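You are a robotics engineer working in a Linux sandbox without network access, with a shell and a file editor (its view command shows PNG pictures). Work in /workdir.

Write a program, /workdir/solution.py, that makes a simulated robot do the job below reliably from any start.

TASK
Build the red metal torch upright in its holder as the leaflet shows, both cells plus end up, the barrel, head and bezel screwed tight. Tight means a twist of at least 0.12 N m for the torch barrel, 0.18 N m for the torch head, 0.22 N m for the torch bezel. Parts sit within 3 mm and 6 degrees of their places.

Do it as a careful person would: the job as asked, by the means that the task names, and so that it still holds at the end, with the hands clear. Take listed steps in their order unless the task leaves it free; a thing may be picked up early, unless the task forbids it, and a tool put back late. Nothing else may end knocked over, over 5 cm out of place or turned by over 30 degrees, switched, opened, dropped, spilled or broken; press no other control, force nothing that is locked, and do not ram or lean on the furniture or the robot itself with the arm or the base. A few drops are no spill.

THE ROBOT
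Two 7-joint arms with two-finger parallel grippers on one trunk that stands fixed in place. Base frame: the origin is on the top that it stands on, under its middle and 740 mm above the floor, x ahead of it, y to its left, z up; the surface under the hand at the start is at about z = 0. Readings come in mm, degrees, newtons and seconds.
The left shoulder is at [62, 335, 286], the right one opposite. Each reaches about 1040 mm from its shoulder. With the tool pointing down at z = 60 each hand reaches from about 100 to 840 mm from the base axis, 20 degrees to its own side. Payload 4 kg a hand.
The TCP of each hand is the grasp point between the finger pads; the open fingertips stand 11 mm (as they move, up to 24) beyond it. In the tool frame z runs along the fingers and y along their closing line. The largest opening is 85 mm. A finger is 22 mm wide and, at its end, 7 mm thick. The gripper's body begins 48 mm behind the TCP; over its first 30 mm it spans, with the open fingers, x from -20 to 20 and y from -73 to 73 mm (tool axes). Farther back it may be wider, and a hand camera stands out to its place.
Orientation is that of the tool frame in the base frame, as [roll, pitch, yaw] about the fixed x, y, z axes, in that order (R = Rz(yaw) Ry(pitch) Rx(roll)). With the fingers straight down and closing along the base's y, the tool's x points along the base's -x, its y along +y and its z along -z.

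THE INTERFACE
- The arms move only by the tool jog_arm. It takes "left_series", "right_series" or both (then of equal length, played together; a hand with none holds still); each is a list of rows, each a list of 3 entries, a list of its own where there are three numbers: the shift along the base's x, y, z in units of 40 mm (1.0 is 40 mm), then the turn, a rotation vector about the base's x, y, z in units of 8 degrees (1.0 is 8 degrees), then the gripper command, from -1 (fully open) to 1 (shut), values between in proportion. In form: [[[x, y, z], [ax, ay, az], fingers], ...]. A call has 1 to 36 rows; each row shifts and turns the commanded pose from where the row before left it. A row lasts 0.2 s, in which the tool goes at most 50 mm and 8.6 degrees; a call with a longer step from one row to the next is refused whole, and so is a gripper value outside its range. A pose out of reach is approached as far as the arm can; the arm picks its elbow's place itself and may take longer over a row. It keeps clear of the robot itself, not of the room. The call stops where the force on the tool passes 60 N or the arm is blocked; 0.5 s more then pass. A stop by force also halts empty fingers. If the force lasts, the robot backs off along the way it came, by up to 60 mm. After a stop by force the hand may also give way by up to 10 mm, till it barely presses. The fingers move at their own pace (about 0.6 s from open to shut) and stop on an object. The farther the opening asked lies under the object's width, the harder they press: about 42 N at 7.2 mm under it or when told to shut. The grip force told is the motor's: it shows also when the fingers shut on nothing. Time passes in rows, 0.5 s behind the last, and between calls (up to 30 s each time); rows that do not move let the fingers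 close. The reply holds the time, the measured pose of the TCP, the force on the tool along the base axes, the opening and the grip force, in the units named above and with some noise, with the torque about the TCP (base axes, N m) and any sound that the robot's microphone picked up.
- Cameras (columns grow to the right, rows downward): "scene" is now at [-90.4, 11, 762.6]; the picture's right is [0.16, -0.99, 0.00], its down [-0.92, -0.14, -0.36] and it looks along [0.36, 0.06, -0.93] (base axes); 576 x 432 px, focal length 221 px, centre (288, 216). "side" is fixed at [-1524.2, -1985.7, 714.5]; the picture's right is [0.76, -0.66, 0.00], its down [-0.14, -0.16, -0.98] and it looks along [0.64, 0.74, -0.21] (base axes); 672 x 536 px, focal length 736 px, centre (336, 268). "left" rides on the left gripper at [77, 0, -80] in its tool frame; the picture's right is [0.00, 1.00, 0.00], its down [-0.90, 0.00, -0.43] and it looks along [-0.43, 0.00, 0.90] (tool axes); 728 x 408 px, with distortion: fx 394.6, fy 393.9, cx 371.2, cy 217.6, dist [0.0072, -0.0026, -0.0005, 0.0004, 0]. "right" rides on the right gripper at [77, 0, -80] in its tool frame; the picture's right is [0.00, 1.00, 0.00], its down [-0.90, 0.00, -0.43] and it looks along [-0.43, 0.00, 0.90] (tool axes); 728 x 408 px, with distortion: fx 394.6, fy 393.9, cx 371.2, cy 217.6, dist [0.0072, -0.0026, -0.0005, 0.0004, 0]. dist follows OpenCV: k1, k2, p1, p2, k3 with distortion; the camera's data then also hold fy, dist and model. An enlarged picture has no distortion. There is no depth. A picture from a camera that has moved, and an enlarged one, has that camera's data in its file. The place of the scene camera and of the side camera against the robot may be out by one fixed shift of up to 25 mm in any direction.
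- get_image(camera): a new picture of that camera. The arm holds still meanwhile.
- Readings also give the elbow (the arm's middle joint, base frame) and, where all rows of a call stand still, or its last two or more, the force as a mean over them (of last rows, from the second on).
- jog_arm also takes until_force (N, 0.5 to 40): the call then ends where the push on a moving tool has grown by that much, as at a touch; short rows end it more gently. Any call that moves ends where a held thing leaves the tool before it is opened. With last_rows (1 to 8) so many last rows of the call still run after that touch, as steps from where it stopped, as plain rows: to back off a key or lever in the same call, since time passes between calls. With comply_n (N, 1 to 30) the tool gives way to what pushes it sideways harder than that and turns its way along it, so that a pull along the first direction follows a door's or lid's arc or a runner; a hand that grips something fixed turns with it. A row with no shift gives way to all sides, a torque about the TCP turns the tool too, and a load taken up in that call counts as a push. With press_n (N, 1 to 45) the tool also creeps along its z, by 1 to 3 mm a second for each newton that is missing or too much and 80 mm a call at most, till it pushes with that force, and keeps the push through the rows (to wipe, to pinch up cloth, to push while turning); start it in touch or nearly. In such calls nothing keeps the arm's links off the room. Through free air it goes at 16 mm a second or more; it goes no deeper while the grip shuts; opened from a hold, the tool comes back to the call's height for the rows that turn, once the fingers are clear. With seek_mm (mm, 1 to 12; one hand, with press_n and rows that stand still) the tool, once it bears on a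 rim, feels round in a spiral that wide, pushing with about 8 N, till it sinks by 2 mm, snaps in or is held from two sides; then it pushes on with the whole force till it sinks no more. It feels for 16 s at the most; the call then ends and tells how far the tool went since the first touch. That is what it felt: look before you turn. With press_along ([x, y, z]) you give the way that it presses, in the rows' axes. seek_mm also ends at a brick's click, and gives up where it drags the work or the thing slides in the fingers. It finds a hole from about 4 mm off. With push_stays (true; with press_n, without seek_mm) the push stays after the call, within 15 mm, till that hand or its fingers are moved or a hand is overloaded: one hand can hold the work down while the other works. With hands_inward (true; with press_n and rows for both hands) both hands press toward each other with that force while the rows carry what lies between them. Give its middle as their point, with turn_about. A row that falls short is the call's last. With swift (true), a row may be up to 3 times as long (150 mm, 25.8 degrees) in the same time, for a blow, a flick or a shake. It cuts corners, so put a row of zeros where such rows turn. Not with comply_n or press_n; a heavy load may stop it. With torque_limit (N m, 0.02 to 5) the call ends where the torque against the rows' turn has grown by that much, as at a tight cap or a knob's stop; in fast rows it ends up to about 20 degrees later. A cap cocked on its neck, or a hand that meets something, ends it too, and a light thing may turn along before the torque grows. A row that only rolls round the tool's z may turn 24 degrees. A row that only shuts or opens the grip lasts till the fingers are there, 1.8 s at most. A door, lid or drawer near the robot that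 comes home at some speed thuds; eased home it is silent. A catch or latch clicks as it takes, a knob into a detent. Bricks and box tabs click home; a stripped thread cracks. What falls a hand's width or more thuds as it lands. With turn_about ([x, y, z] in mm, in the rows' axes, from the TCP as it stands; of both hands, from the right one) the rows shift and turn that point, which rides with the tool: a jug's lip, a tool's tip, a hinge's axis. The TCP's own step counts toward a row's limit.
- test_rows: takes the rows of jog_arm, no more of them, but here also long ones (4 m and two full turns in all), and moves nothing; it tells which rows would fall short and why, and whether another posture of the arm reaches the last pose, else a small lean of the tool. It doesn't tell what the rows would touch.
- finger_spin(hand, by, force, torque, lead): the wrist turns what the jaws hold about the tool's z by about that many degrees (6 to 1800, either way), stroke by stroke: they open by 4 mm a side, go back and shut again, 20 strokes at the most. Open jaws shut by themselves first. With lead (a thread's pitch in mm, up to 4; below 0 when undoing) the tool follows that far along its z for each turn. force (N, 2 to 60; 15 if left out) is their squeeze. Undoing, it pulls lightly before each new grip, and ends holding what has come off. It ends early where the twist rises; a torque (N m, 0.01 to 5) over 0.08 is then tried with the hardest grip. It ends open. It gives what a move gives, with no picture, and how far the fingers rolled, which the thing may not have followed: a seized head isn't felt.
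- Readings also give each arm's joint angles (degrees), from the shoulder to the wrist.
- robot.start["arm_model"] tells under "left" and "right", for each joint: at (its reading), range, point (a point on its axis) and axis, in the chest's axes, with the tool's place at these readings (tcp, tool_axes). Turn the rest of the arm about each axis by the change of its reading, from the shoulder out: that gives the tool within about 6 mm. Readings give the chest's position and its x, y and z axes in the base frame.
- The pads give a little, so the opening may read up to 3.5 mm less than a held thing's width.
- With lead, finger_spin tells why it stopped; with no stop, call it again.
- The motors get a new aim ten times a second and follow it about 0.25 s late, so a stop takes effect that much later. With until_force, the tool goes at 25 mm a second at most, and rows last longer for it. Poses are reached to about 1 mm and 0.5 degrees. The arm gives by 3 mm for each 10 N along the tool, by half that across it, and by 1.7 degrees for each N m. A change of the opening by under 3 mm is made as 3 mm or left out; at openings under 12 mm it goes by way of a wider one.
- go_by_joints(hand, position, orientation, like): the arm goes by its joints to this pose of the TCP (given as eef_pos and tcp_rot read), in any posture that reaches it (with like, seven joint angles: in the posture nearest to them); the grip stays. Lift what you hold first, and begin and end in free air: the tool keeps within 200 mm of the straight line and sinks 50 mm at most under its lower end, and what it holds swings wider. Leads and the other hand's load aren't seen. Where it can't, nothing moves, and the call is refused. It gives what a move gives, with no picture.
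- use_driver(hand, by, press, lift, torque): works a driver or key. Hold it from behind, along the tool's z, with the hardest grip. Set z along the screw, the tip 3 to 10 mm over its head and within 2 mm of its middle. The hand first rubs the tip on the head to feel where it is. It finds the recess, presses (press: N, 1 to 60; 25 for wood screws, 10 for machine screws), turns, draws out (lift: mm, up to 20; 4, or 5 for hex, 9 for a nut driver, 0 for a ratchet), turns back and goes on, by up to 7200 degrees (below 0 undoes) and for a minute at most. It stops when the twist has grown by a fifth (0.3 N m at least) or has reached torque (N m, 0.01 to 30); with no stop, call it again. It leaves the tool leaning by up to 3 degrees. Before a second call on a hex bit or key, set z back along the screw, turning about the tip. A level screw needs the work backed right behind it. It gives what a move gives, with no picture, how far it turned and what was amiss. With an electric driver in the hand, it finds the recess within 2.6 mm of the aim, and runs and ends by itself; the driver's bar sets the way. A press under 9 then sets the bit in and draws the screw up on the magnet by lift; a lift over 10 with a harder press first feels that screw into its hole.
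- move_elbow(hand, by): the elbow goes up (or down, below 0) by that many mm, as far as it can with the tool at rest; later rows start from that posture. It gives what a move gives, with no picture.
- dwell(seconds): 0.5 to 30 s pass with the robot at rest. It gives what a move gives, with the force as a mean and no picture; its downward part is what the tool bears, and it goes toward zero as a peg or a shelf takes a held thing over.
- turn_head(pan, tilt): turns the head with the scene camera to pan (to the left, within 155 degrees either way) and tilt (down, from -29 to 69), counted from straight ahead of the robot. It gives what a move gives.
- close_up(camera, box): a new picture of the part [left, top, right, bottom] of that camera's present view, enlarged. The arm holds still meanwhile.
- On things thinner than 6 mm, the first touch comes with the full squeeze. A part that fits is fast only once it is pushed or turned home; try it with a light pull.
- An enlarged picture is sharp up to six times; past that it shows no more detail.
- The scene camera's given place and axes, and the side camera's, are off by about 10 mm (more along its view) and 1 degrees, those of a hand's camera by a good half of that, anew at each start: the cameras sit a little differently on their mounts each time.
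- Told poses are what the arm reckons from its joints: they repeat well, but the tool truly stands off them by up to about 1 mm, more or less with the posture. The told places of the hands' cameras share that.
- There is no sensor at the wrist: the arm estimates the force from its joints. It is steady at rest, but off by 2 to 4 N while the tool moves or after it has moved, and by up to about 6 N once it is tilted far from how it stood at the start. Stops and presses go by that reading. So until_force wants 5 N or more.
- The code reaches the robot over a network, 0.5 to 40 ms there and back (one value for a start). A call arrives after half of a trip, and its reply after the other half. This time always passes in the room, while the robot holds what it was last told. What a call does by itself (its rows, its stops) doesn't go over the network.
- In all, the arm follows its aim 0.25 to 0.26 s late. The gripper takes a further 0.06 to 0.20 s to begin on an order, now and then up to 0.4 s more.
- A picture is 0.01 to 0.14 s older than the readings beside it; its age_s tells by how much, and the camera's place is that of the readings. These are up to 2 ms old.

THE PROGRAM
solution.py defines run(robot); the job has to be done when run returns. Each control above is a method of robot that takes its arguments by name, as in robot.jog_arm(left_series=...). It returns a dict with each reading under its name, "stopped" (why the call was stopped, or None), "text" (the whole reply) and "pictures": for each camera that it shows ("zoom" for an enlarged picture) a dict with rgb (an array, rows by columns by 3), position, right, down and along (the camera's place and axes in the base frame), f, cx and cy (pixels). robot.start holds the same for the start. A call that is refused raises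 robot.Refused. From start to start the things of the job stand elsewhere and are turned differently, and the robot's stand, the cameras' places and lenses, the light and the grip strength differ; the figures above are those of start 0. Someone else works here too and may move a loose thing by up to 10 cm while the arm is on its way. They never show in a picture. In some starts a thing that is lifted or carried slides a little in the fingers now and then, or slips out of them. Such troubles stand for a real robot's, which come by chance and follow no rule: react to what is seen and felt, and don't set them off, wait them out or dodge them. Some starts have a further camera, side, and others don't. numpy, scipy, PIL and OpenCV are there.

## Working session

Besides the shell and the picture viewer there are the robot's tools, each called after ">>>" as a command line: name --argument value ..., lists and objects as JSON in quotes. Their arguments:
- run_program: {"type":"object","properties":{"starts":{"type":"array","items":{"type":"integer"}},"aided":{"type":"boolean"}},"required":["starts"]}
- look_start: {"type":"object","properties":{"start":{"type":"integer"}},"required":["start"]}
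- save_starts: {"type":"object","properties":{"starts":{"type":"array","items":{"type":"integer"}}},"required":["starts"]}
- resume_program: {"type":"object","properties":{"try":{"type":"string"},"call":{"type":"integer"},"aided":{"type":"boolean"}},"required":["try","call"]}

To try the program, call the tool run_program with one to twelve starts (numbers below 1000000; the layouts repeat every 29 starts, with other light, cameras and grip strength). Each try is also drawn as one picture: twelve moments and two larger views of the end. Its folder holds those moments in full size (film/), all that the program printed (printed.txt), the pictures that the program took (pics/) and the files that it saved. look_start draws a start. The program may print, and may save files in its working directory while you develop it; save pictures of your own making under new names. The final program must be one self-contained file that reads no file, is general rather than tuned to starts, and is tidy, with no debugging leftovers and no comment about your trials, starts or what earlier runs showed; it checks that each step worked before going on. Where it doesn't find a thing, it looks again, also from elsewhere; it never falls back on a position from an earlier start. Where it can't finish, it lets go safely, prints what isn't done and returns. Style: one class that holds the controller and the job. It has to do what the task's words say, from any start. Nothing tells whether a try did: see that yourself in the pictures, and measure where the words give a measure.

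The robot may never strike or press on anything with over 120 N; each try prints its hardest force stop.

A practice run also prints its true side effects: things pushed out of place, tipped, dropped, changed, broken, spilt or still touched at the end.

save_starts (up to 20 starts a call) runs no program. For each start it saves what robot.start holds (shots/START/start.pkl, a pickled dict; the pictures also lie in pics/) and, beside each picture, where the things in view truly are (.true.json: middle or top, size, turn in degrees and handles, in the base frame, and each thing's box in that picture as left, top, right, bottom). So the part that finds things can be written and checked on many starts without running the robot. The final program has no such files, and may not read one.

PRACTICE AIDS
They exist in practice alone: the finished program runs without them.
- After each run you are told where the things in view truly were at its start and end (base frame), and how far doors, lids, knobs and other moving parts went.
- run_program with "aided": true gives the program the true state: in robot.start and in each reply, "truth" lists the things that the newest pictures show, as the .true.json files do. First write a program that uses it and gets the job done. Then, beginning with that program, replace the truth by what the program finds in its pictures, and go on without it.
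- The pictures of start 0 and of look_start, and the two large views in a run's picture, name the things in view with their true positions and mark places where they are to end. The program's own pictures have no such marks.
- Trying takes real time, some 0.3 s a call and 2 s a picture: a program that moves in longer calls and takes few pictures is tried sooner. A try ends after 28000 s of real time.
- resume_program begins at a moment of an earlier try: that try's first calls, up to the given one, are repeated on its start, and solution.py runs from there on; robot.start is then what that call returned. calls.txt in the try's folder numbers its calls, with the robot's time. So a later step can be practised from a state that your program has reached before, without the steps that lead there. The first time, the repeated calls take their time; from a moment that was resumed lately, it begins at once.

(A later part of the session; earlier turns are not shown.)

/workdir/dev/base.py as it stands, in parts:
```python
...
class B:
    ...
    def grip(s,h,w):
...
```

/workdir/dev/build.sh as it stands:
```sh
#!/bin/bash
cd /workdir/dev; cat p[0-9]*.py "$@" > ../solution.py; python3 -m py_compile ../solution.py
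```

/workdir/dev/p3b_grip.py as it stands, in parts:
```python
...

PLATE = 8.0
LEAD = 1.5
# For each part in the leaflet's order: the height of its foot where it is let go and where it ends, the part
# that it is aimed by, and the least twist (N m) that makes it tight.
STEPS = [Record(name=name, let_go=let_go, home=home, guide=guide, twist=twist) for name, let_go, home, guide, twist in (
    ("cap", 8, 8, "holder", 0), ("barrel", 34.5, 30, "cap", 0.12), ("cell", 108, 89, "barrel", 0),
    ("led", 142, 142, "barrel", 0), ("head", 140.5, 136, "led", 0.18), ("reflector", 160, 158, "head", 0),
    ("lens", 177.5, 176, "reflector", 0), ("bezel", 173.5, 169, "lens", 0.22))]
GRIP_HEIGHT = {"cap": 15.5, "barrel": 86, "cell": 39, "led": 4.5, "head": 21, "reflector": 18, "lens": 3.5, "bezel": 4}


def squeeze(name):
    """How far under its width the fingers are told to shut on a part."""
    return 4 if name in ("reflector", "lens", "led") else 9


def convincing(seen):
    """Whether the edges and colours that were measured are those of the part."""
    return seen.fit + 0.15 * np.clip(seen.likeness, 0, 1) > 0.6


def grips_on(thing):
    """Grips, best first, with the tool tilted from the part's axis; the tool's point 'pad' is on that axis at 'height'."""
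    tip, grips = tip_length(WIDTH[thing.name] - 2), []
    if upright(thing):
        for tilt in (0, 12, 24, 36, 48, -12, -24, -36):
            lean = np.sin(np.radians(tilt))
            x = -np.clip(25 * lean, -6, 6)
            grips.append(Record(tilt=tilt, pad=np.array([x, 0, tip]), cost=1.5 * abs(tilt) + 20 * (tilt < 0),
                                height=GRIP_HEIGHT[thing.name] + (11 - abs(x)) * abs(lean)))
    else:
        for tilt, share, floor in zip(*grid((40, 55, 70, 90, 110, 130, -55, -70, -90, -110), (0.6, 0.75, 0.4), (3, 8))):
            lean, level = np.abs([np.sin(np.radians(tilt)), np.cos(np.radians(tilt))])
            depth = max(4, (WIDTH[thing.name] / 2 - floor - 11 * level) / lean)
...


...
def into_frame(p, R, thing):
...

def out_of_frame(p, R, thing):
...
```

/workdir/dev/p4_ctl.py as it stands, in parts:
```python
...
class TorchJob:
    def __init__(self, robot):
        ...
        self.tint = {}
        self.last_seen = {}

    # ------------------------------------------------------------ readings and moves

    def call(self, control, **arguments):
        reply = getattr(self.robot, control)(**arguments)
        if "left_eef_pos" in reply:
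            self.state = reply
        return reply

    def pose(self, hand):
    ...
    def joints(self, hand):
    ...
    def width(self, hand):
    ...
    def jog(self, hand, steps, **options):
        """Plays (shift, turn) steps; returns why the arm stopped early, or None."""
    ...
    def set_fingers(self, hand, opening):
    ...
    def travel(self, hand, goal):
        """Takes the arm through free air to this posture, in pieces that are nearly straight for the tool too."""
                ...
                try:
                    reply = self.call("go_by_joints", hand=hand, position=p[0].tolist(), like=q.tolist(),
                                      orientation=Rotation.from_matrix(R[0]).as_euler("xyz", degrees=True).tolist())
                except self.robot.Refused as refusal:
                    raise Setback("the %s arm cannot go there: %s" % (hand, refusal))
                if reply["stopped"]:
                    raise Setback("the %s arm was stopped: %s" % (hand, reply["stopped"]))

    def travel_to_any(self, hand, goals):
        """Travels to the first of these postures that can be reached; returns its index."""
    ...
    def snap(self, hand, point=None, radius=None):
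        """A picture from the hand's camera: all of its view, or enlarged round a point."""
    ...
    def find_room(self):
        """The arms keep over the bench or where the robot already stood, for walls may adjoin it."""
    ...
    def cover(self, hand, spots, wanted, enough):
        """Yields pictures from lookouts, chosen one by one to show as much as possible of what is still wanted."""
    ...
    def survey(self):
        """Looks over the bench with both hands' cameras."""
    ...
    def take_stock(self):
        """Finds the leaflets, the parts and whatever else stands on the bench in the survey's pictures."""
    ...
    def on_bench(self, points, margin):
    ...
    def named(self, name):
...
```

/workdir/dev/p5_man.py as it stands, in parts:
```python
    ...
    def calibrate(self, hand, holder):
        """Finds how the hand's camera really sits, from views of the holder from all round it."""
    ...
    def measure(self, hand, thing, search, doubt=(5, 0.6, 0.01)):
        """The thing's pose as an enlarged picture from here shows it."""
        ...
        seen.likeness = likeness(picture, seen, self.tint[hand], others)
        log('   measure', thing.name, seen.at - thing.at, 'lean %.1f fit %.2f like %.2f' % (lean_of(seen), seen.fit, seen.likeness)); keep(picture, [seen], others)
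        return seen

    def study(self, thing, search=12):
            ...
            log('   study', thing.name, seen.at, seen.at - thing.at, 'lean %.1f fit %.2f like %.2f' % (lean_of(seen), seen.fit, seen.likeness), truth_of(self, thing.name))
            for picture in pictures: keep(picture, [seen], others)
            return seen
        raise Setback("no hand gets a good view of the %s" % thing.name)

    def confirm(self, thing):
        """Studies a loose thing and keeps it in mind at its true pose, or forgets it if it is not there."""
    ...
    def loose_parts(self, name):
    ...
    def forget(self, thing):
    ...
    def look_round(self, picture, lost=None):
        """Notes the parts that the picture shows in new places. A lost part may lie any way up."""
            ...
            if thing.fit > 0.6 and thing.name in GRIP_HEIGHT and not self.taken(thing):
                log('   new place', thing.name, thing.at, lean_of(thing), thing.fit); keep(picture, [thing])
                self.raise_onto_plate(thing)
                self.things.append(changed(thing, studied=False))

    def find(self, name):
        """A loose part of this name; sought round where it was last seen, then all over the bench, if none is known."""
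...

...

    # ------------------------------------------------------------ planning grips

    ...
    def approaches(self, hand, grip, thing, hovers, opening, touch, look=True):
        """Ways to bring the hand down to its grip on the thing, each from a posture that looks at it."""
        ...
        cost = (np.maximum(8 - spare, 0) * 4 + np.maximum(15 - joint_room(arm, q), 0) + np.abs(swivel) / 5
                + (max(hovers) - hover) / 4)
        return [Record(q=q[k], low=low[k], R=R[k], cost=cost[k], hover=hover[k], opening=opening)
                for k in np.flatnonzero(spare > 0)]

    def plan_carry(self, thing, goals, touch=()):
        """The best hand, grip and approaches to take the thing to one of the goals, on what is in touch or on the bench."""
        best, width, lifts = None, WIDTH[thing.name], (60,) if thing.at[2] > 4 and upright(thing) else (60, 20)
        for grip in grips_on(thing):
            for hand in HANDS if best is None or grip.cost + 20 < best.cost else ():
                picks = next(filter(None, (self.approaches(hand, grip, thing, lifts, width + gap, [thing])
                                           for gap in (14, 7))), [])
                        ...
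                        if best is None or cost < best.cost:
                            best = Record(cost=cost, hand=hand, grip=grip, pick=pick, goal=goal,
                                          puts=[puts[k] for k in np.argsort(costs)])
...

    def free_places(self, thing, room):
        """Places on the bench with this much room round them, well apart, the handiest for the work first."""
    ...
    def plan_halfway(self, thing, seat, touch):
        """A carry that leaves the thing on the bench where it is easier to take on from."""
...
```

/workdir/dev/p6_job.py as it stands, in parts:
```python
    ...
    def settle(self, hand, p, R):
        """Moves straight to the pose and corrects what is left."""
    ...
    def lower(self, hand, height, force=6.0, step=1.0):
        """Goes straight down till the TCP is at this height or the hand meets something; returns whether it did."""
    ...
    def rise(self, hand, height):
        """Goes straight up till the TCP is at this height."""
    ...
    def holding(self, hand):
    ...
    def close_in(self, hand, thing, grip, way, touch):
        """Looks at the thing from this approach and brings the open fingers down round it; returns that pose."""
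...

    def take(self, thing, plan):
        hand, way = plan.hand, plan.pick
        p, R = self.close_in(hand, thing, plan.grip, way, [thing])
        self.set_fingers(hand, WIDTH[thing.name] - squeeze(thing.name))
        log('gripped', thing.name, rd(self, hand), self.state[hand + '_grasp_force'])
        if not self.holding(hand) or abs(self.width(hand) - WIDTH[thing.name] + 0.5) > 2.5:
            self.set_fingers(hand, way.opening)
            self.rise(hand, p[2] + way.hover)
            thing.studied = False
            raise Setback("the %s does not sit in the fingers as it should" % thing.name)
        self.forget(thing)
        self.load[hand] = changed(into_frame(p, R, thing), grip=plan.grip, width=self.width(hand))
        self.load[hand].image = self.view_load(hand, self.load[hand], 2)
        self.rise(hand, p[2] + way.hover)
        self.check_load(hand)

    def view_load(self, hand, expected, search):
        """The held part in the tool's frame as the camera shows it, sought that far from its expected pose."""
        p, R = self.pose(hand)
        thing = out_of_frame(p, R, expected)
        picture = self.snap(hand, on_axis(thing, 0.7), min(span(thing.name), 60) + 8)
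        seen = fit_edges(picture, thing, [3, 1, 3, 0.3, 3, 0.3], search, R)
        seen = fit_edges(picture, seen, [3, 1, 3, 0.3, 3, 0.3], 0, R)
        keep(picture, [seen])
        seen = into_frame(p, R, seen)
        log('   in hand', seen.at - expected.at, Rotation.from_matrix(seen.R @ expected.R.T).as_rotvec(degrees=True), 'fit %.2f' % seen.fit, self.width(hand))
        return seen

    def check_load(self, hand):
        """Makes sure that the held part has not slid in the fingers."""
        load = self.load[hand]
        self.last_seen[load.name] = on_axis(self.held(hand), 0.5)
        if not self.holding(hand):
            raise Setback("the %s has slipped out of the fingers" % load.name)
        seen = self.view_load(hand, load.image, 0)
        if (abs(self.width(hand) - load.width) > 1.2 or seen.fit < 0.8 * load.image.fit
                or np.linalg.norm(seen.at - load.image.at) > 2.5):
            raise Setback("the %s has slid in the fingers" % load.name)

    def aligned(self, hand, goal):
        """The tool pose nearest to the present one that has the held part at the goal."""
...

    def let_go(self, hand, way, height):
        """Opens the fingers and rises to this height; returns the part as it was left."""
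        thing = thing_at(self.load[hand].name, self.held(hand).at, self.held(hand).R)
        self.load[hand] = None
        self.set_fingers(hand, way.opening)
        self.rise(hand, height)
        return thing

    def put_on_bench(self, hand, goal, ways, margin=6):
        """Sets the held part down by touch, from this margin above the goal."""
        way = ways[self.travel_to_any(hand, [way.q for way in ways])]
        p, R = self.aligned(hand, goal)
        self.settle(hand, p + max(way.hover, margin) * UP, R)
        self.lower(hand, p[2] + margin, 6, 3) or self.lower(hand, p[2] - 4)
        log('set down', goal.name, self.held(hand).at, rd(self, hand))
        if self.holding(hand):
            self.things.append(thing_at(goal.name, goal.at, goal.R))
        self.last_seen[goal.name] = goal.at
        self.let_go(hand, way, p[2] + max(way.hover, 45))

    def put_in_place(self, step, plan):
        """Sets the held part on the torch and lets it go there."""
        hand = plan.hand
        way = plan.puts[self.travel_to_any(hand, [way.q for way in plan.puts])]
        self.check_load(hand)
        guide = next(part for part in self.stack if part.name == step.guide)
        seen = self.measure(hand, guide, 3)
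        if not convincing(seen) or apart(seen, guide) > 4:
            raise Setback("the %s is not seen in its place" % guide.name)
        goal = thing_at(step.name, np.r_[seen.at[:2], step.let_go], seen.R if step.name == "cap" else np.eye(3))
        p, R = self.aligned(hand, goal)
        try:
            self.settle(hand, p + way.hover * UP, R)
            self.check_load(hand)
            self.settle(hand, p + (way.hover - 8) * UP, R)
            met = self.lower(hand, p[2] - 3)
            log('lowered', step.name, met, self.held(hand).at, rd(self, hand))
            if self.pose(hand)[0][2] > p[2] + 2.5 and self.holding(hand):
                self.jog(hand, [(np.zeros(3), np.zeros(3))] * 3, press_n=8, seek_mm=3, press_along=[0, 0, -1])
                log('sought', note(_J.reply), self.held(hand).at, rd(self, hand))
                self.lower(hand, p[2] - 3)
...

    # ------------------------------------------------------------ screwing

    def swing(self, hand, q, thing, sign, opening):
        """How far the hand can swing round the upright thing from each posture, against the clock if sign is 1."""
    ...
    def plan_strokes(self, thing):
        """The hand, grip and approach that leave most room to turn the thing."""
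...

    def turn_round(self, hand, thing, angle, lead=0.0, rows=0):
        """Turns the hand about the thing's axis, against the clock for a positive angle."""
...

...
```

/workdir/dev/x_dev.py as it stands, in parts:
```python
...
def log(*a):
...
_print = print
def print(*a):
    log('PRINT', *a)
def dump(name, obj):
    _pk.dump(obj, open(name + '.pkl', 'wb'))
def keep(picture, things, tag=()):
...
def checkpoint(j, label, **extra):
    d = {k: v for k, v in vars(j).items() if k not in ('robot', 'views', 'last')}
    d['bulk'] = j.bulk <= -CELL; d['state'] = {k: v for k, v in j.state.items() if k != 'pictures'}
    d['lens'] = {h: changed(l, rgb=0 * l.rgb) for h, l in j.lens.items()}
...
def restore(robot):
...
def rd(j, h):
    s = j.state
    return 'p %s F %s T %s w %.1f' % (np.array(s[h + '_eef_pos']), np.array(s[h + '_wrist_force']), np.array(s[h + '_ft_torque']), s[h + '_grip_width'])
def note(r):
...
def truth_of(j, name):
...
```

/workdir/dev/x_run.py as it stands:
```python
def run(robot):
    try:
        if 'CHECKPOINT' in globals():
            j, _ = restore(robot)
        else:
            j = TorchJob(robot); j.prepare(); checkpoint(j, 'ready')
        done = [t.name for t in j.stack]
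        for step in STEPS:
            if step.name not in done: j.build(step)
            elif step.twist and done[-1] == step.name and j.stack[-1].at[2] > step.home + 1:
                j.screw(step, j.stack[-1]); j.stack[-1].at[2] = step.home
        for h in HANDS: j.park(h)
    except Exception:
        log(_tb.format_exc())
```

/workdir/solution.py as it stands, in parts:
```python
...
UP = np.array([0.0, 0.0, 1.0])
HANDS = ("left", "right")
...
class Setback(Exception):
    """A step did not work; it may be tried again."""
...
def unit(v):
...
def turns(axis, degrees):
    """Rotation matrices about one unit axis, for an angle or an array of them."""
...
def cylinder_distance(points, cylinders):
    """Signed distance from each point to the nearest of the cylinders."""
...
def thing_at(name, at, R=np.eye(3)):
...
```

```bash
cd /workdir; cp -r dev /tmp/dev_020; python3 - <<'EOF'
import re
def sub(path, old, new, count=1):
    s = open(path).read()
    assert s.count(old) >= 1, (path, old)
    open(path, 'w').write(s.replace(old, new) if count == 0 else s.replace(old, new, count))

# ---- steps
g = 'dev/p3b_grip.py'
s = open(g).read()
a, b = s.index('PLATE = 8.0'), s.index('def grips_on')
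s = s[:a] + '''PLATE = 8.0
LEAD = 1.5
THREAD = 4.5
TRIES = 16
# For each part in the leaflet's order: the height of its foot where it is let go and where it then rests, the part
# that it is aimed by, and the least twist (N m) that makes it tight. Of the two cells, the upper one is listed.
STEPS = [Record(name=name, let_go=let_go, rest=rest, guide=guide, twist=twist) for name, let_go, rest, guide, twist in (
    ("cap", 8, 8, "holder", 0), ("barrel", 34.5, 34.5, "cap", 0.12), ("cell", 108, 89, "barrel", 0),
    ("led", 141, 140, "barrel", 0), ("head", 140, 139.5, "led", 0.18), ("reflector", 159.5, 157.5, "head", 0),
    ("lens", 177, 175, "reflector", 0), ("bezel", 173, 172.5, "lens", 0.22))]
GRIP_HEIGHT = {"cap": 15.5, "barrel": 86, "cell": 39, "led": 4.5, "head": 21, "reflector": 18, "lens": 3.5, "bezel": 4}


def grip_opening(name):
    """What the fingers are told to shut to: delicate parts get a light grip."""
    return WIDTH[name] - 5 if name in ("reflector", "lens", "led") else 0


def across(thing):
    """The part's width between the fingers."""
    return WIDTH[thing.name] if upright(thing) else 2 * RADIUS[thing.name]


def convincing(seen):
    """Whether the edges and colours that were measured are those of the part. The barrel mirrors other colours."""
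    return seen.fit + 0.15 * np.clip(seen.likeness, 0 if seen.name == "barrel" else -2, 1) > 0.6


def sits_at(seen, seat):
    return apart(seen, seat) < 3.5 and -6 < seen.at[2] - seat.at[2] < 2.5 and lean_of(seen) < 5


''' + s[b:]
open(g, 'w').write(s)

# ---- controller
c = 'dev/p4_ctl.py'
sub(c, '''        self.last_seen = {}
''', '''        self.last_seen = {}
        self.holder = None
        self.setbacks = 0
''')
sub(c, '''        reply = getattr(self.robot, control)(**arguments)
        if "left_eef_pos"''', '''        try:
            reply = getattr(self.robot, control)(**arguments)
        except self.robot.Refused as refusal:
            raise Setback("%s was refused: %s" % (control, refusal))
        if "left_eef_pos"''')
sub(c, '''                try:
                    reply = self.call("go_by_joints", hand=hand, position=p[0].tolist(), like=q.tolist(),
                                      orientation=Rotation.from_matrix(R[0]).as_euler("xyz", degrees=True).tolist())
                except self.robot.Refused as refusal:
                    raise Setback("the %s arm cannot go there: %s" % (hand, refusal))
''', '''                reply = self.call("go_by_joints", hand=hand, position=p[0].tolist(), like=q.tolist(),
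                                  orientation=Rotation.from_matrix(R[0]).as_euler("xyz", degrees=True).tolist())
''')

m = 'dev/p5_man.py'
s = open(m).read()
s = s.replace('''seen.fit, seen.likeness)); keep(picture, [seen], others)''', '''seen.fit, seen.likeness))
        keep(picture, [seen], others)''')
s = s.replace('''            for picture in pictures: keep(picture, [seen], others)
''', '''            for picture in pictures: keep(picture, [seen], others)  # dev
''')
s = s.replace('''thing.fit); keep(picture, [thing])''', '''thing.fit)
                keep(picture, [thing])''')
a, b = s.index('    def find(self, name):'), s.index('    # ------------------------------------------------------------ planning grips')
s = s[:a] + '''    def find(self, step):
        """A loose part for this step. If none is known, it is sought where it was last seen, on the torch and all over."""
        name = step.name

        def known():
            while self.loose_parts(name):
                thing = self.loose_parts(name)[0]
                if getattr(thing, "studied", upright(thing)) or self.confirm(thing):
                    return True
            return False

        for radius in (140, 320, 2000, 2000):
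            if known():
                break
            spots = BENCH[::8, ::8].reshape(-1, 3)
            spots = spots[self.on_bench(spots, 10) & (cylinder_distance(spots + 20 * UP, self.fixed) > 15)]
            away = np.linalg.norm((spots - self.last_seen.get(name, self.holder.at))[:, :2], axis=1)
            spots, wanted = spots[away < radius], np.exp(-away[away < radius] / 400)
            if radius > 320:
                self.things.append(changed(self.seat(step, step.rest), studied=False))
            for hand in sorted(HANDS, key=lambda h: np.linalg.norm(self.arms[h].shoulder - spots.mean(0))):
                pictures = self.cover(hand, spots, wanted, min(4, wanted.sum() / 12))
                while not known() and (picture := next(pictures, None)):
                    self.look_round(picture, name)
        if not known():
            raise Setback("the %s is nowhere to be seen" % name)
        return self.loose_parts(name)[0]

''' + s[b:]
s = s.replace('''                + (max(hovers) - hover) / 4)
''', '''                + (max(hovers) - hover) / 4 + self.rng.random(len(q)) * 5 * min(self.setbacks, 6))
''')
s = s.replace('''        best, width, lifts = None, WIDTH[thing.name], (60,) if thing.at[2] > 4 and upright(thing) else (60, 20)
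''', '''        best, width, lifts = None, across(thing), (60,) if thing.at[2] > 4 and upright(thing) else (60, 20)
        beside = [thing] + self.stack * int(apart(thing, self.holder) < 30)
''')
s = s.replace("width + gap, [thing])", "width + gap, beside)")
s = s.replace("best = Record(cost=cost, hand=hand, grip=grip, pick=pick, goal=goal,", "best = Record(cost=cost, hand=hand, grip=grip, pick=pick, beside=beside, goal=goal,")
open(m, 'w').write(s)

j = 'dev/p6_job.py'
s = open(j).read()
a, b = s.index('    def take(self, thing, plan):'), s.index('    def aligned(')
s = s[:a] + '''    def take(self, thing, plan):
        hand, way = plan.hand, plan.pick
        p, R = self.close_in(hand, thing, plan.grip, way, plan.beside)
        self.set_fingers(hand, grip_opening(thing.name))
        log('gripped', thing.name, rd(self, hand))
        if not WIDTH[thing.name] - 3.2 < self.width(hand) < across(thing) + 2:
            self.set_fingers(hand, way.opening)
            self.rise(hand, p[2] + way.hover)
            thing.studied = False
            raise Setback("the %s does not sit in the fingers as it should" % thing.name)
        self.forget(thing)
        self.load[hand] = changed(into_frame(p, R, thing), grip=plan.grip, width=self.width(hand), origin=thing)
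        self.load[hand].image = self.view_load(hand, self.load[hand], 1.5)
        self.rise(hand, p[2] + way.hover)
        self.check_load(hand)

    def view_load(self, hand, expected, search):
        """The held part in the tool's frame as the camera shows it, sought that far from its expected pose."""
        p, R = self.pose(hand)
        seen = out_of_frame(p, R, expected)
        picture = self.snap(hand, on_axis(seen, 0.7), min(span(seen.name), 60) + 8)
        for reach in (search, 0):
            seen = fit_edges(picture, seen, [1.5, 0.7, 1.5, 0.3, 1.5, 0.3], reach, R)
        keep(picture, [seen])
        seen = into_frame(p, R, seen)
        log('   in hand', seen.at - expected.at, Rotation.from_matrix(seen.R @ expected.R.T).as_rotvec(degrees=True), 'fit %.2f' % seen.fit, self.width(hand))
        return seen

    def check_load(self, hand):
        """Makes sure that the held part has not slid in the fingers."""
        load = self.load[hand]
        if not self.holding(hand):
            raise Setback("the %s has slipped out of the fingers" % load.name)
        seen = self.view_load(hand, load.image, 0)
        shift, sight = on_axis(seen, 1) - on_axis(load.image, 1), unit(on_axis(seen, 1) - self.lens[hand].at)
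        if (abs(self.width(hand) - load.width) > 1.5 or seen.fit < 0.75 * load.image.fit
                or np.linalg.norm(np.cross(shift, sight)) > 2 or abs(shift @ sight) > 6):
            raise Setback("the %s has slid in the fingers" % load.name)

''' + s[b:]
a, b = s.index('    def let_go('), s.index('    # ------------------------------------------------------------ screwing')
s = s[:a] + '''    def let_go(self, hand, way, height):
        """Opens the fingers and rises to this height."""
        self.last_seen[self.load[hand].name] = on_axis(self.held(hand), 0.5)
        self.load[hand] = None
        self.set_fingers(hand, way.opening)
        self.rise(hand, height)

    def put_on_bench(self, hand, goal, ways, margin=6):
        """Sets the held part down by touch, from this margin above the goal."""
        way = ways[self.travel_to_any(hand, [way.q for way in ways])]
        if margin < 10:
            self.check_load(hand)
        p, R = self.aligned(hand, goal)
        self.settle(hand, p + max(way.hover, margin) * UP, R)
        self.lower(hand, p[2] + margin, 6, 3) or self.lower(hand, p[2] - 4)
        log('set down', goal.name, self.held(hand).at, rd(self, hand))
        if self.holding(hand):
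            self.things.insert(0, thing_at(goal.name, goal.at, goal.R))
        self.let_go(hand, way, p[2] + max(way.hover, 45))

    def aim(self, step, plan):
        """Brings the held part over the torch; returns that approach and the goal as the camera shows it from there."""
        hand, ways = plan.hand, plan.puts
        guide = next(part for part in self.stack if part.name == step.guide)
        for _ in range(3):
            way = ways[self.travel_to_any(hand, [way.q for way in ways])]
            self.check_load(hand)
            seen = self.measure(hand, guide, 3)
            if convincing(seen) and apart(seen, guide) < 4:
                return way, thing_at(step.name, np.r_[seen.at[:2], step.let_go], seen.R if step.name == "cap" else np.eye(3))
            ways = [other for other in ways if other.R[:, 1] @ way.R[:, 1] < 0.9] or ways
        self.doubt_top()
        raise Setback("the %s is not seen in its place" % guide.name)

    def put_in_place(self, step, plan):
        """Sets the held part on the torch and lets it go there; returns where it should then rest."""
        hand, (way, goal) = plan.hand, self.aim(step, plan)
        p, R = self.aligned(hand, goal)

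        def stuck():
            self.lower(hand, p[2] - 3)
            log('lowered', step.name, self.held(hand).at, rd(self, hand))
            return self.pose(hand)[0][2] > p[2] + 2.5 and self.holding(hand)

        try:
            self.settle(hand, p + way.hover * UP, R)
            self.check_load(hand)
            self.settle(hand, p + (way.hover - 8) * UP, R)
            if stuck():
                self.jog(hand, [(np.zeros(3), np.zeros(3))] * 3, press_n=8, seek_mm=3, press_along=[0, 0, -1])
                log('sought', note(_J.reply), self.held(hand).at, rd(self, hand))
                if stuck():
                    raise Setback("the %s does not go into its place" % step.name)
        except Setback:
            self.rise(hand, p[2] + way.hover)
            raise
        self.let_go(hand, way, p[2] + way.hover)
        part = changed(goal, at=np.r_[goal.at[:2], step.rest], studied=False)
        self.things.insert(0, part)
        self.travel(hand, way.q)
        return part

    def free_hand(self, hand):
        """Sets down what the hand still holds, where there is room."""
        load, held = self.load[hand], self.held(hand)
        if not self.holding(hand):
            self.last_seen[load.name], self.load[hand] = on_axis(held, 0.5), None
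            return
        places = sorted(self.free_places(held, span(load.name) + 20), key=lambda place: np.linalg.norm(place - held.at))
        goals = [resting(load.name, 0, 0, place) for place in places] + [load.origin]
        goals += [resting(load.name, 90, spin, place) for place in places for spin in range(0, 360, 45)]
        for goal in goals:
            ways = self.approaches(hand, load.grip, goal, [45], across(load.origin) + 7, [goal], False)
            if ways and apart(goal, self.holder) > 30:
                ways.sort(key=lambda way: way.cost + np.abs(way.q - self.joints(hand)).max() / 8)
                return self.put_on_bench(hand, goal, ways, 35)
        raise Setback("there is no room to set the %s down" % load.name)

    def free_hands(self):
        for hand in HANDS:
            if self.load[hand]:
                self.free_hand(hand)

''' + s[b:]
a = s.index('    def turn_round(')
s = s[:a] + '''    def turn_round(self, hand, thing, angle, lead=0.0, **options):
        """Turns the hand about the thing's axis, against the clock for a positive angle; returns how far it came."""
        (p, R), n = self.pose(hand), int(np.ceil(abs(angle) / 8))
        self.jog(hand, [(lead * angle / 360 / n * UP, angle / n * UP)] * n if n else [],
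                 turn_about=((thing.at - p) * [1, 1, 0]).tolist(), **options)
        return Rotation.from_matrix(self.pose(hand)[1] @ R.T).as_rotvec(degrees=True)[2]

    def twist_on(self, hand, thing):
        """The torque (N m) on the hand about the thing's axis."""
        lever = (self.pose(hand)[0] - thing.at) / 1000
        return (self.state[hand + "_ft_torque"] + np.cross(lever, self.state[hand + "_wrist_force"]))[2]

    def stroke(self, plan, part, p, R):
        """Turns the part on by one stroke, from the grip p, R. Returns the twist that goes as the fingers open."""
        hand, opening = plan.hand, plan.way.opening
        back, ahead = (self.swing(hand, self.joints(hand)[None], part, sign, opening)[0] for sign in (1, -1))
        angle = min(back + ahead, 120)
        if angle < 20:
            raise Setback("the arm has no room left to turn the %s" % part.name)
        self.turn_round(hand, part, min(back, angle - min(ahead, 120 if part.turned else 60)))
        frames = turns(UP, np.arange(360)) @ R
        turn = frames[np.argmax((frames * self.pose(hand)[1]).sum((1, 2)))] @ R.T
        self.settle(hand, part.at + turn @ (p - part.at) - min(part.turned * LEAD / 360, 3) * UP, turn @ R)
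        self.set_fingers(hand, 0)
        shut = rd(self, hand)  # dev
        if abs(self.width(hand) - WIDTH[part.name]) > 3.2:
            raise Setback("the %s does not sit in the fingers as it should" % part.name)
        part.turned -= self.turn_round(hand, part, -angle, LEAD, torque_limit=part.twist + 0.3)
        held = self.twist_on(hand, part)
        before = rd(self, hand), _J.reply['stopped']  # dev
        self.set_fingers(hand, opening)
        log('stroke', back, angle, part.turned, 'twist', held - self.twist_on(hand, part), shut[-14:], before, truth_of(self, part.name))
        return held - self.twist_on(hand, part)

    def screw(self, part):
        """Turns the part stroke by stroke till the twist on it has twice been well over what makes it tight."""
        plan, tight = self.plan_strokes(part), 0
        log('strokes', plan.hand, plan.grip.tilt, plan.room, plan.cost)
        try:
            p, R = self.close_in(plan.hand, part, plan.grip, plan.way, self.stack)
        except Setback:
            self.doubt_top()
            raise
        try:
            limit = max(part.turned, THREAD / LEAD * 360) + 900
            while tight < 2:
                if part.turned > limit:
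                    raise Setback("the %s does not get tight" % part.name)
                tight += self.stroke(plan, part, p, R) > part.twist + 0.08
        finally:
            self.set_fingers(plan.hand, plan.way.opening)
            self.rise(plan.hand, p[2] + plan.way.hover)
        self.travel(plan.hand, plan.way.q)
        home = changed(part, at=part.at - THREAD * UP)
        seen = self.measure(plan.hand, home, 1.5, (1, 3, 3))
        log('home?', seen.at - home.at, lean_of(seen))
        part.at, part.twist = home.at, 0

    # ------------------------------------------------------------ the job

    def seat(self, step, height):
        return thing_at(step.name, self.holder.at + height * UP, self.holder.R)

    def doubt_top(self):
        """Counts the top part of the torch as loose again, to be studied, unless it is screwed on."""
        if self.stack[-1] is not self.holder and not self.stack[-1].turned:
            self.stack.pop().studied = False

    def make_room(self, thing):
        """Clears a loose part that stands near this one or near the holder out of the way."""
        def gap(other):
            return min(apart(other, thing), apart(other, self.holder))

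        near = [other for name in GRIP_HEIGHT for other in self.loose_parts(name) if other is not thing]
        for other in sorted((other for other in near if gap(other) < 130), key=gap):
            if not self.confirm(other):
                return
            places = [resting(other.name, 0, 0, place) for place in self.free_places(other, RADIUS[other.name] + 25)]
            plan = self.plan_carry(other, [place for place in places if gap(place) > 130])
            if plan:
                self.take(other, plan)
                return self.put_on_bench(plan.hand, plan.goal, plan.puts)
        thing.studied = False
        raise Setback("no hand can take the %s to its place" % thing.name)

    def advance(self, step):
        """Brings the step's part one move nearer to its place, and adds it to the torch once it is seen there."""
        thing, seat = self.find(step), self.seat(step, step.let_go)
        if not sits_at(thing, self.seat(step, step.rest)):
            plan = self.plan_carry(thing, [seat], self.stack) if upright(thing) else None
            plan = plan or self.plan_halfway(thing, seat, self.stack)
            if plan is None:
                return self.make_room(thing)
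            log('plan', step.name, plan.hand, plan.grip.tilt, plan.grip.height, plan.cost, 'seat' if plan.goal is seat else plan.goal.at)
            self.take(thing, plan)
            if plan.goal is not seat:
                return self.put_on_bench(plan.hand, plan.goal, plan.puts)
            thing = self.put_in_place(step, plan)
            seen = self.measure(plan.hand, thing, 1.5, (1, 3, 3))
            log('in place?', step.name, seen.at - thing.at, truth_of(self, step.name))
            if not (convincing(seen) and sits_at(seen, thing)):
                if step.name == "cell" and not convincing(seen) and len(self.loose_parts("cell")) > 1:
                    self.forget(thing)
                return
        thing.at, thing.R = self.holder.at + step.rest * UP, self.holder.R
        thing.twist, thing.turned = step.twist, 0
        self.stack.append(thing)

    def find_holder(self):
        """Looks over the bench, and finds by the holder how the hands' cameras sit."""
        self.survey()
        self.take_stock()
        if not self.named("holder"):
            raise Setback("the holder is nowhere to be seen")
        holder = self.named("holder")[0]
        for hand in HANDS[::-1]:
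            self.calibrate(hand, holder)
            log('calibrated', hand, self.correction[hand], holder.at)
        self.take_stock()
        self.holder = changed(holder, twist=0)
        self.things = [thing for thing in self.things if thing.name != "holder"] + [self.holder]
        self.stack = [self.holder]

    def to_do(self):
        """What is not done yet."""
        jobs = ["screwing the %s tight" % part.name for part in self.stack if part.twist]
        return jobs + ["fitting the " + step.name for step in STEPS[max(len(self.stack) - 1, 0):]]

    def work(self):
        """Does the next thing that is to be done, again and again; gives up after too many tries without headway."""
        tries, least = 0, np.inf
        while self.to_do() and tries < TRIES:
            try:
                self.free_hands()
                if not self.stack:
                    self.find_holder()
                elif self.stack[-1].twist:
                    self.screw(self.stack[-1])
                else:
                    self.advance(STEPS[len(self.stack) - 1])
            except Setback as setback:
                print(setback)
                self.setbacks += 1
            tries, left = tries + 1, len(self.to_do()) + len(STEPS) - len(self.stack)
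            if left < least:
                tries, least, self.setbacks = 0, left, 0
            checkpoint(self, '%d' % _J.calls)

    def withdraw(self):
        """Sets down what is held and takes the hands away from the work."""
        for action in [self.free_hands] * 3 + [functools.partial(self.park, hand) for hand in HANDS]:
            try:
                action()
            except Setback as setback:
                print(setback)

    def run(self):
        if self.room is None:  # dev
          self.find_room()  # dev
          for hand in HANDS: self.rise(hand, self.pose(hand)[0][2] + 90)  # dev
        self.work()
        self.withdraw()
        print("Not done: " + ", ".join(self.to_do()) if self.to_do() else "The torch is built.")
'''
open(j, 'w').write(s)

d = 'dev/x_dev.py'
sub(d, '''return 'p %s F %s T %s w %.1f' % (np.array(s[h + '_eef_pos']), np.array(s[h + '_wrist_force']), np.array(s[h + '_ft_torque']), s[h + '_grip_width'])''',
 '''return 'p %s F %s T %s w %.1f g %.1f' % (np.array(s[h + '_eef_pos']), np.array(s[h + '_wrist_force']), np.array(s[h + '_ft_torque']), s[h + '_grip_width'], s[h + '_grasp_force'])''')
sub(d, '''    d['bulk'] = j.bulk <= -CELL;''', '''    if j.bulk is None: return
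    d['bulk'] = j.bulk <= -CELL;''')
open('dev/x_run.py', 'w').write('''def run(robot):
    try:
        j = restore(robot)[0] if 'CHECKPOINT' in globals() else TorchJob(robot)
        j.run()
    except Exception:
        log(_tb.format_exc())
''')
EOF
dev/build.sh x_dev.py x_run.py; grep -n "squeeze\|step.home\|\.home" solution.py; du -sh runs; df -h /workdir | tail -1; nproc; cat all_starts.txt | head -35 | cut -c1-200
```

```text
706M	runs
/dev/vda        252G  2.4G   79G   3% /
2
===== 0 ['scene', 'right', 'left', 'side'] [458.1, 41.6, 257.7] [467.9, -276.7, 276.0] [9.0, 68.8] [-90.4  11.  762.6] 221.0 394.6 [60.0, 330.0, -128.3] [0.0, 0.1, 285.7]
   barrel peg [245.0, 130.0, 14.0] [56.0, 56.0, 28.0] -90.0 0 
   burnt module [245.0, -560.0, 20.0] [40.0, 40.0, 40.0] -70.0 0 
   leaflet [471.0, -27.0, 133.0] [420.0, 193.0, 265.0] -88.0 0 
   led holder [48.0, -124.0, 7.0] [29.0, 29.0, 14.0] -37.0 0 
   lens carton [540.0, -370.0, 45.0] [170.0, 130.0, 90.0] -93.0 0 
   reflector carton [535.0, 315.0, 60.0] [200.0, 140.0, 120.0] -88.0 0 
   round cell [-28.0, 225.0, 25.0] [26.0, 26.0, 50.0] -154.0 0 
   round cell [150.0, 99.0, 25.0] [26.0, 26.0, 50.0] -169.0 0 
   round lens [304.0, 14.0, 5.0] [44.0, 44.0, 10.0] -151.0 0 
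   tail cap [157.0, 270.0, 16.0] [37.0, 32.0, 31.0] 141.0 0 
   torch barrel [327.0, -139.0, 16.0] [33.0, 33.0, 116.0] 133.0 90 
   torch bezel [160.0, -164.0, 10.0] [51.0, 51.0, 20.0] 109.0 0 
   torch head [316.0, -204.0, 21.0] [47.0, 47.0, 42.0] 102.0 0 
   wide reflector [196.0, -303.0, 12.0] [44.0, 44.0, 23.0] -161.0 0 
===== 1 ['scene', 'right', 'left', 'side'] [434.1, 152.2, 311.1] [428.7, -166.9, 249.4] [-10.2, 68.2] [-89.7 -12.7 763.2] 255.3 394.6 [60.0, 330.0, -128.3] [0.0, -0.1, 285.9]
   barrel peg [195.0, 130.0, 14.0] [56.0, 56.0, 28.0] -90.0 0 
   leaflet [448.0, -44.0, 133.0] [420.0, 193.0, 265.0] -89.0 0 
   led holder [12.0, -144.0, 7.0] [29.0, 29.0, 14.0] -37.0 0 
   lens carton [490.0, -370.0, 45.0] [170.0, 130.0, 90.0] -93.0 0 
   reflector carton [485.0, 315.0, 60.0] [200.0, 140.0, 120.0] -88.0 0 
   round cell [10.0, 176.0, 25.0] [26.0, 26.0, 50.0] -65.0 0 
   round cell [240.0, 251.0, 25.0] [26.0, 26.0, 50.0] 19.0 0 
   round lens [130.0, -202.0, 5.0] [44.0, 44.0, 10.0] 112.0 0 
   tail cap [91.0, 189.0, 16.0] [37.0, 32.0, 31.0] -10.0 0 
   torch barrel [300.0, 26.0, 16.0] [33.0, 33.0, 116.0] -104.0 90 
   torch bezel [247.0, -326.0, 10.0] [51.0, 51.0, 20.0] -83.0 0 
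   torch head [205.0, -91.0, 21.0] [47.0, 47.0, 42.0] -152.0 0 
   wide reflector [263.0, -196.0, 12.0] [44.0, 44.0, 23.0] -123.0 0 
===== 2 ['scene', 'right', 'left', 'side'] [420.9, 344.2, 324.7] [376.0, 15.6, 260.1] [-13.0, 70.1] [-94.1 -15.2 760.9] 236.6 394.6 [60.0, 330.0, -128.3] [-0.0, 0.0, 285.8]
   barrel peg [290.0, 104.0, 14.0] [56.0, 56.0, 28.0] -108.0 0 
   leaflet [504.0, -33.0, 133.0] [420.0, 193.0, 265.0] -92.0 0 
   led holder [161.0, -281.0, 7.0] [29.0, 29.0, 14.0] -92.0 0 
   reflector carton [535.0, 315.0, 60.0] [200.0, 140.0, 120.0] -88.0 0 
   round cell [46.0, 223.0, 25.0] [26.0, 26.0, 50.0] -115.0 0 
```

```bash
cd /workdir; python3 - <<'EOF'
j = 'dev/p6_job.py'
s = open(j).read()
s = s.replace('''        home = changed(part, at=part.at - THREAD * UP)
        seen = self.measure(plan.hand, home, 1.5, (1, 3, 3))
        log('home?', seen.at - home.at, lean_of(seen))
        part.at, part.twist = home.at, 0
''', '''        part.at, part.twist = part.at - THREAD * UP, 0
        seen = self.measure(plan.hand, part, 1.5, (1, 3, 3))
        log('home?', seen.at - part.at, lean_of(seen))
''')
a = s.index('    def run(self):')
s = s[:a].rstrip() + '\n'
s = s.replace('''    def find_holder(self):''', '''    def begin(self):
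        self.find_room()
        for hand in HANDS:
            self.rise(hand, self.pose(hand)[0][2] + 90)

    def find_holder(self):''')
open(j, 'w').write(s)
open('dev/x_run.py', 'w').write('''def run(robot):
    try:
        if 'CHECKPOINT' in globals():
            j = restore(robot)[0]
        else:
            j = TorchJob(robot); j.begin()
        j.work(); j.withdraw()
        _print("Not done: " + ", ".join(j.to_do()) if j.to_do() else "The torch is built."); log('END', j.to_do())
    except Exception:
        log(_tb.format_exc())
''')
d = 'dev/x_dev.py'
s = open(d).read()
s = s.replace('''def print(*a):
    log('PRINT', *a)''', '''def print(*a):
    names = [n for n in GRIP_HEIGHT if ' %s ' % n in str(a[0]) + ' ']
    log('PRINT', *a, truth_of(_J.job, names[0]) if names else '')''')
open(d, 'w').write(s)
EOF
dev/build.sh x_dev.py x_run.py
```

```text
(no output)
```

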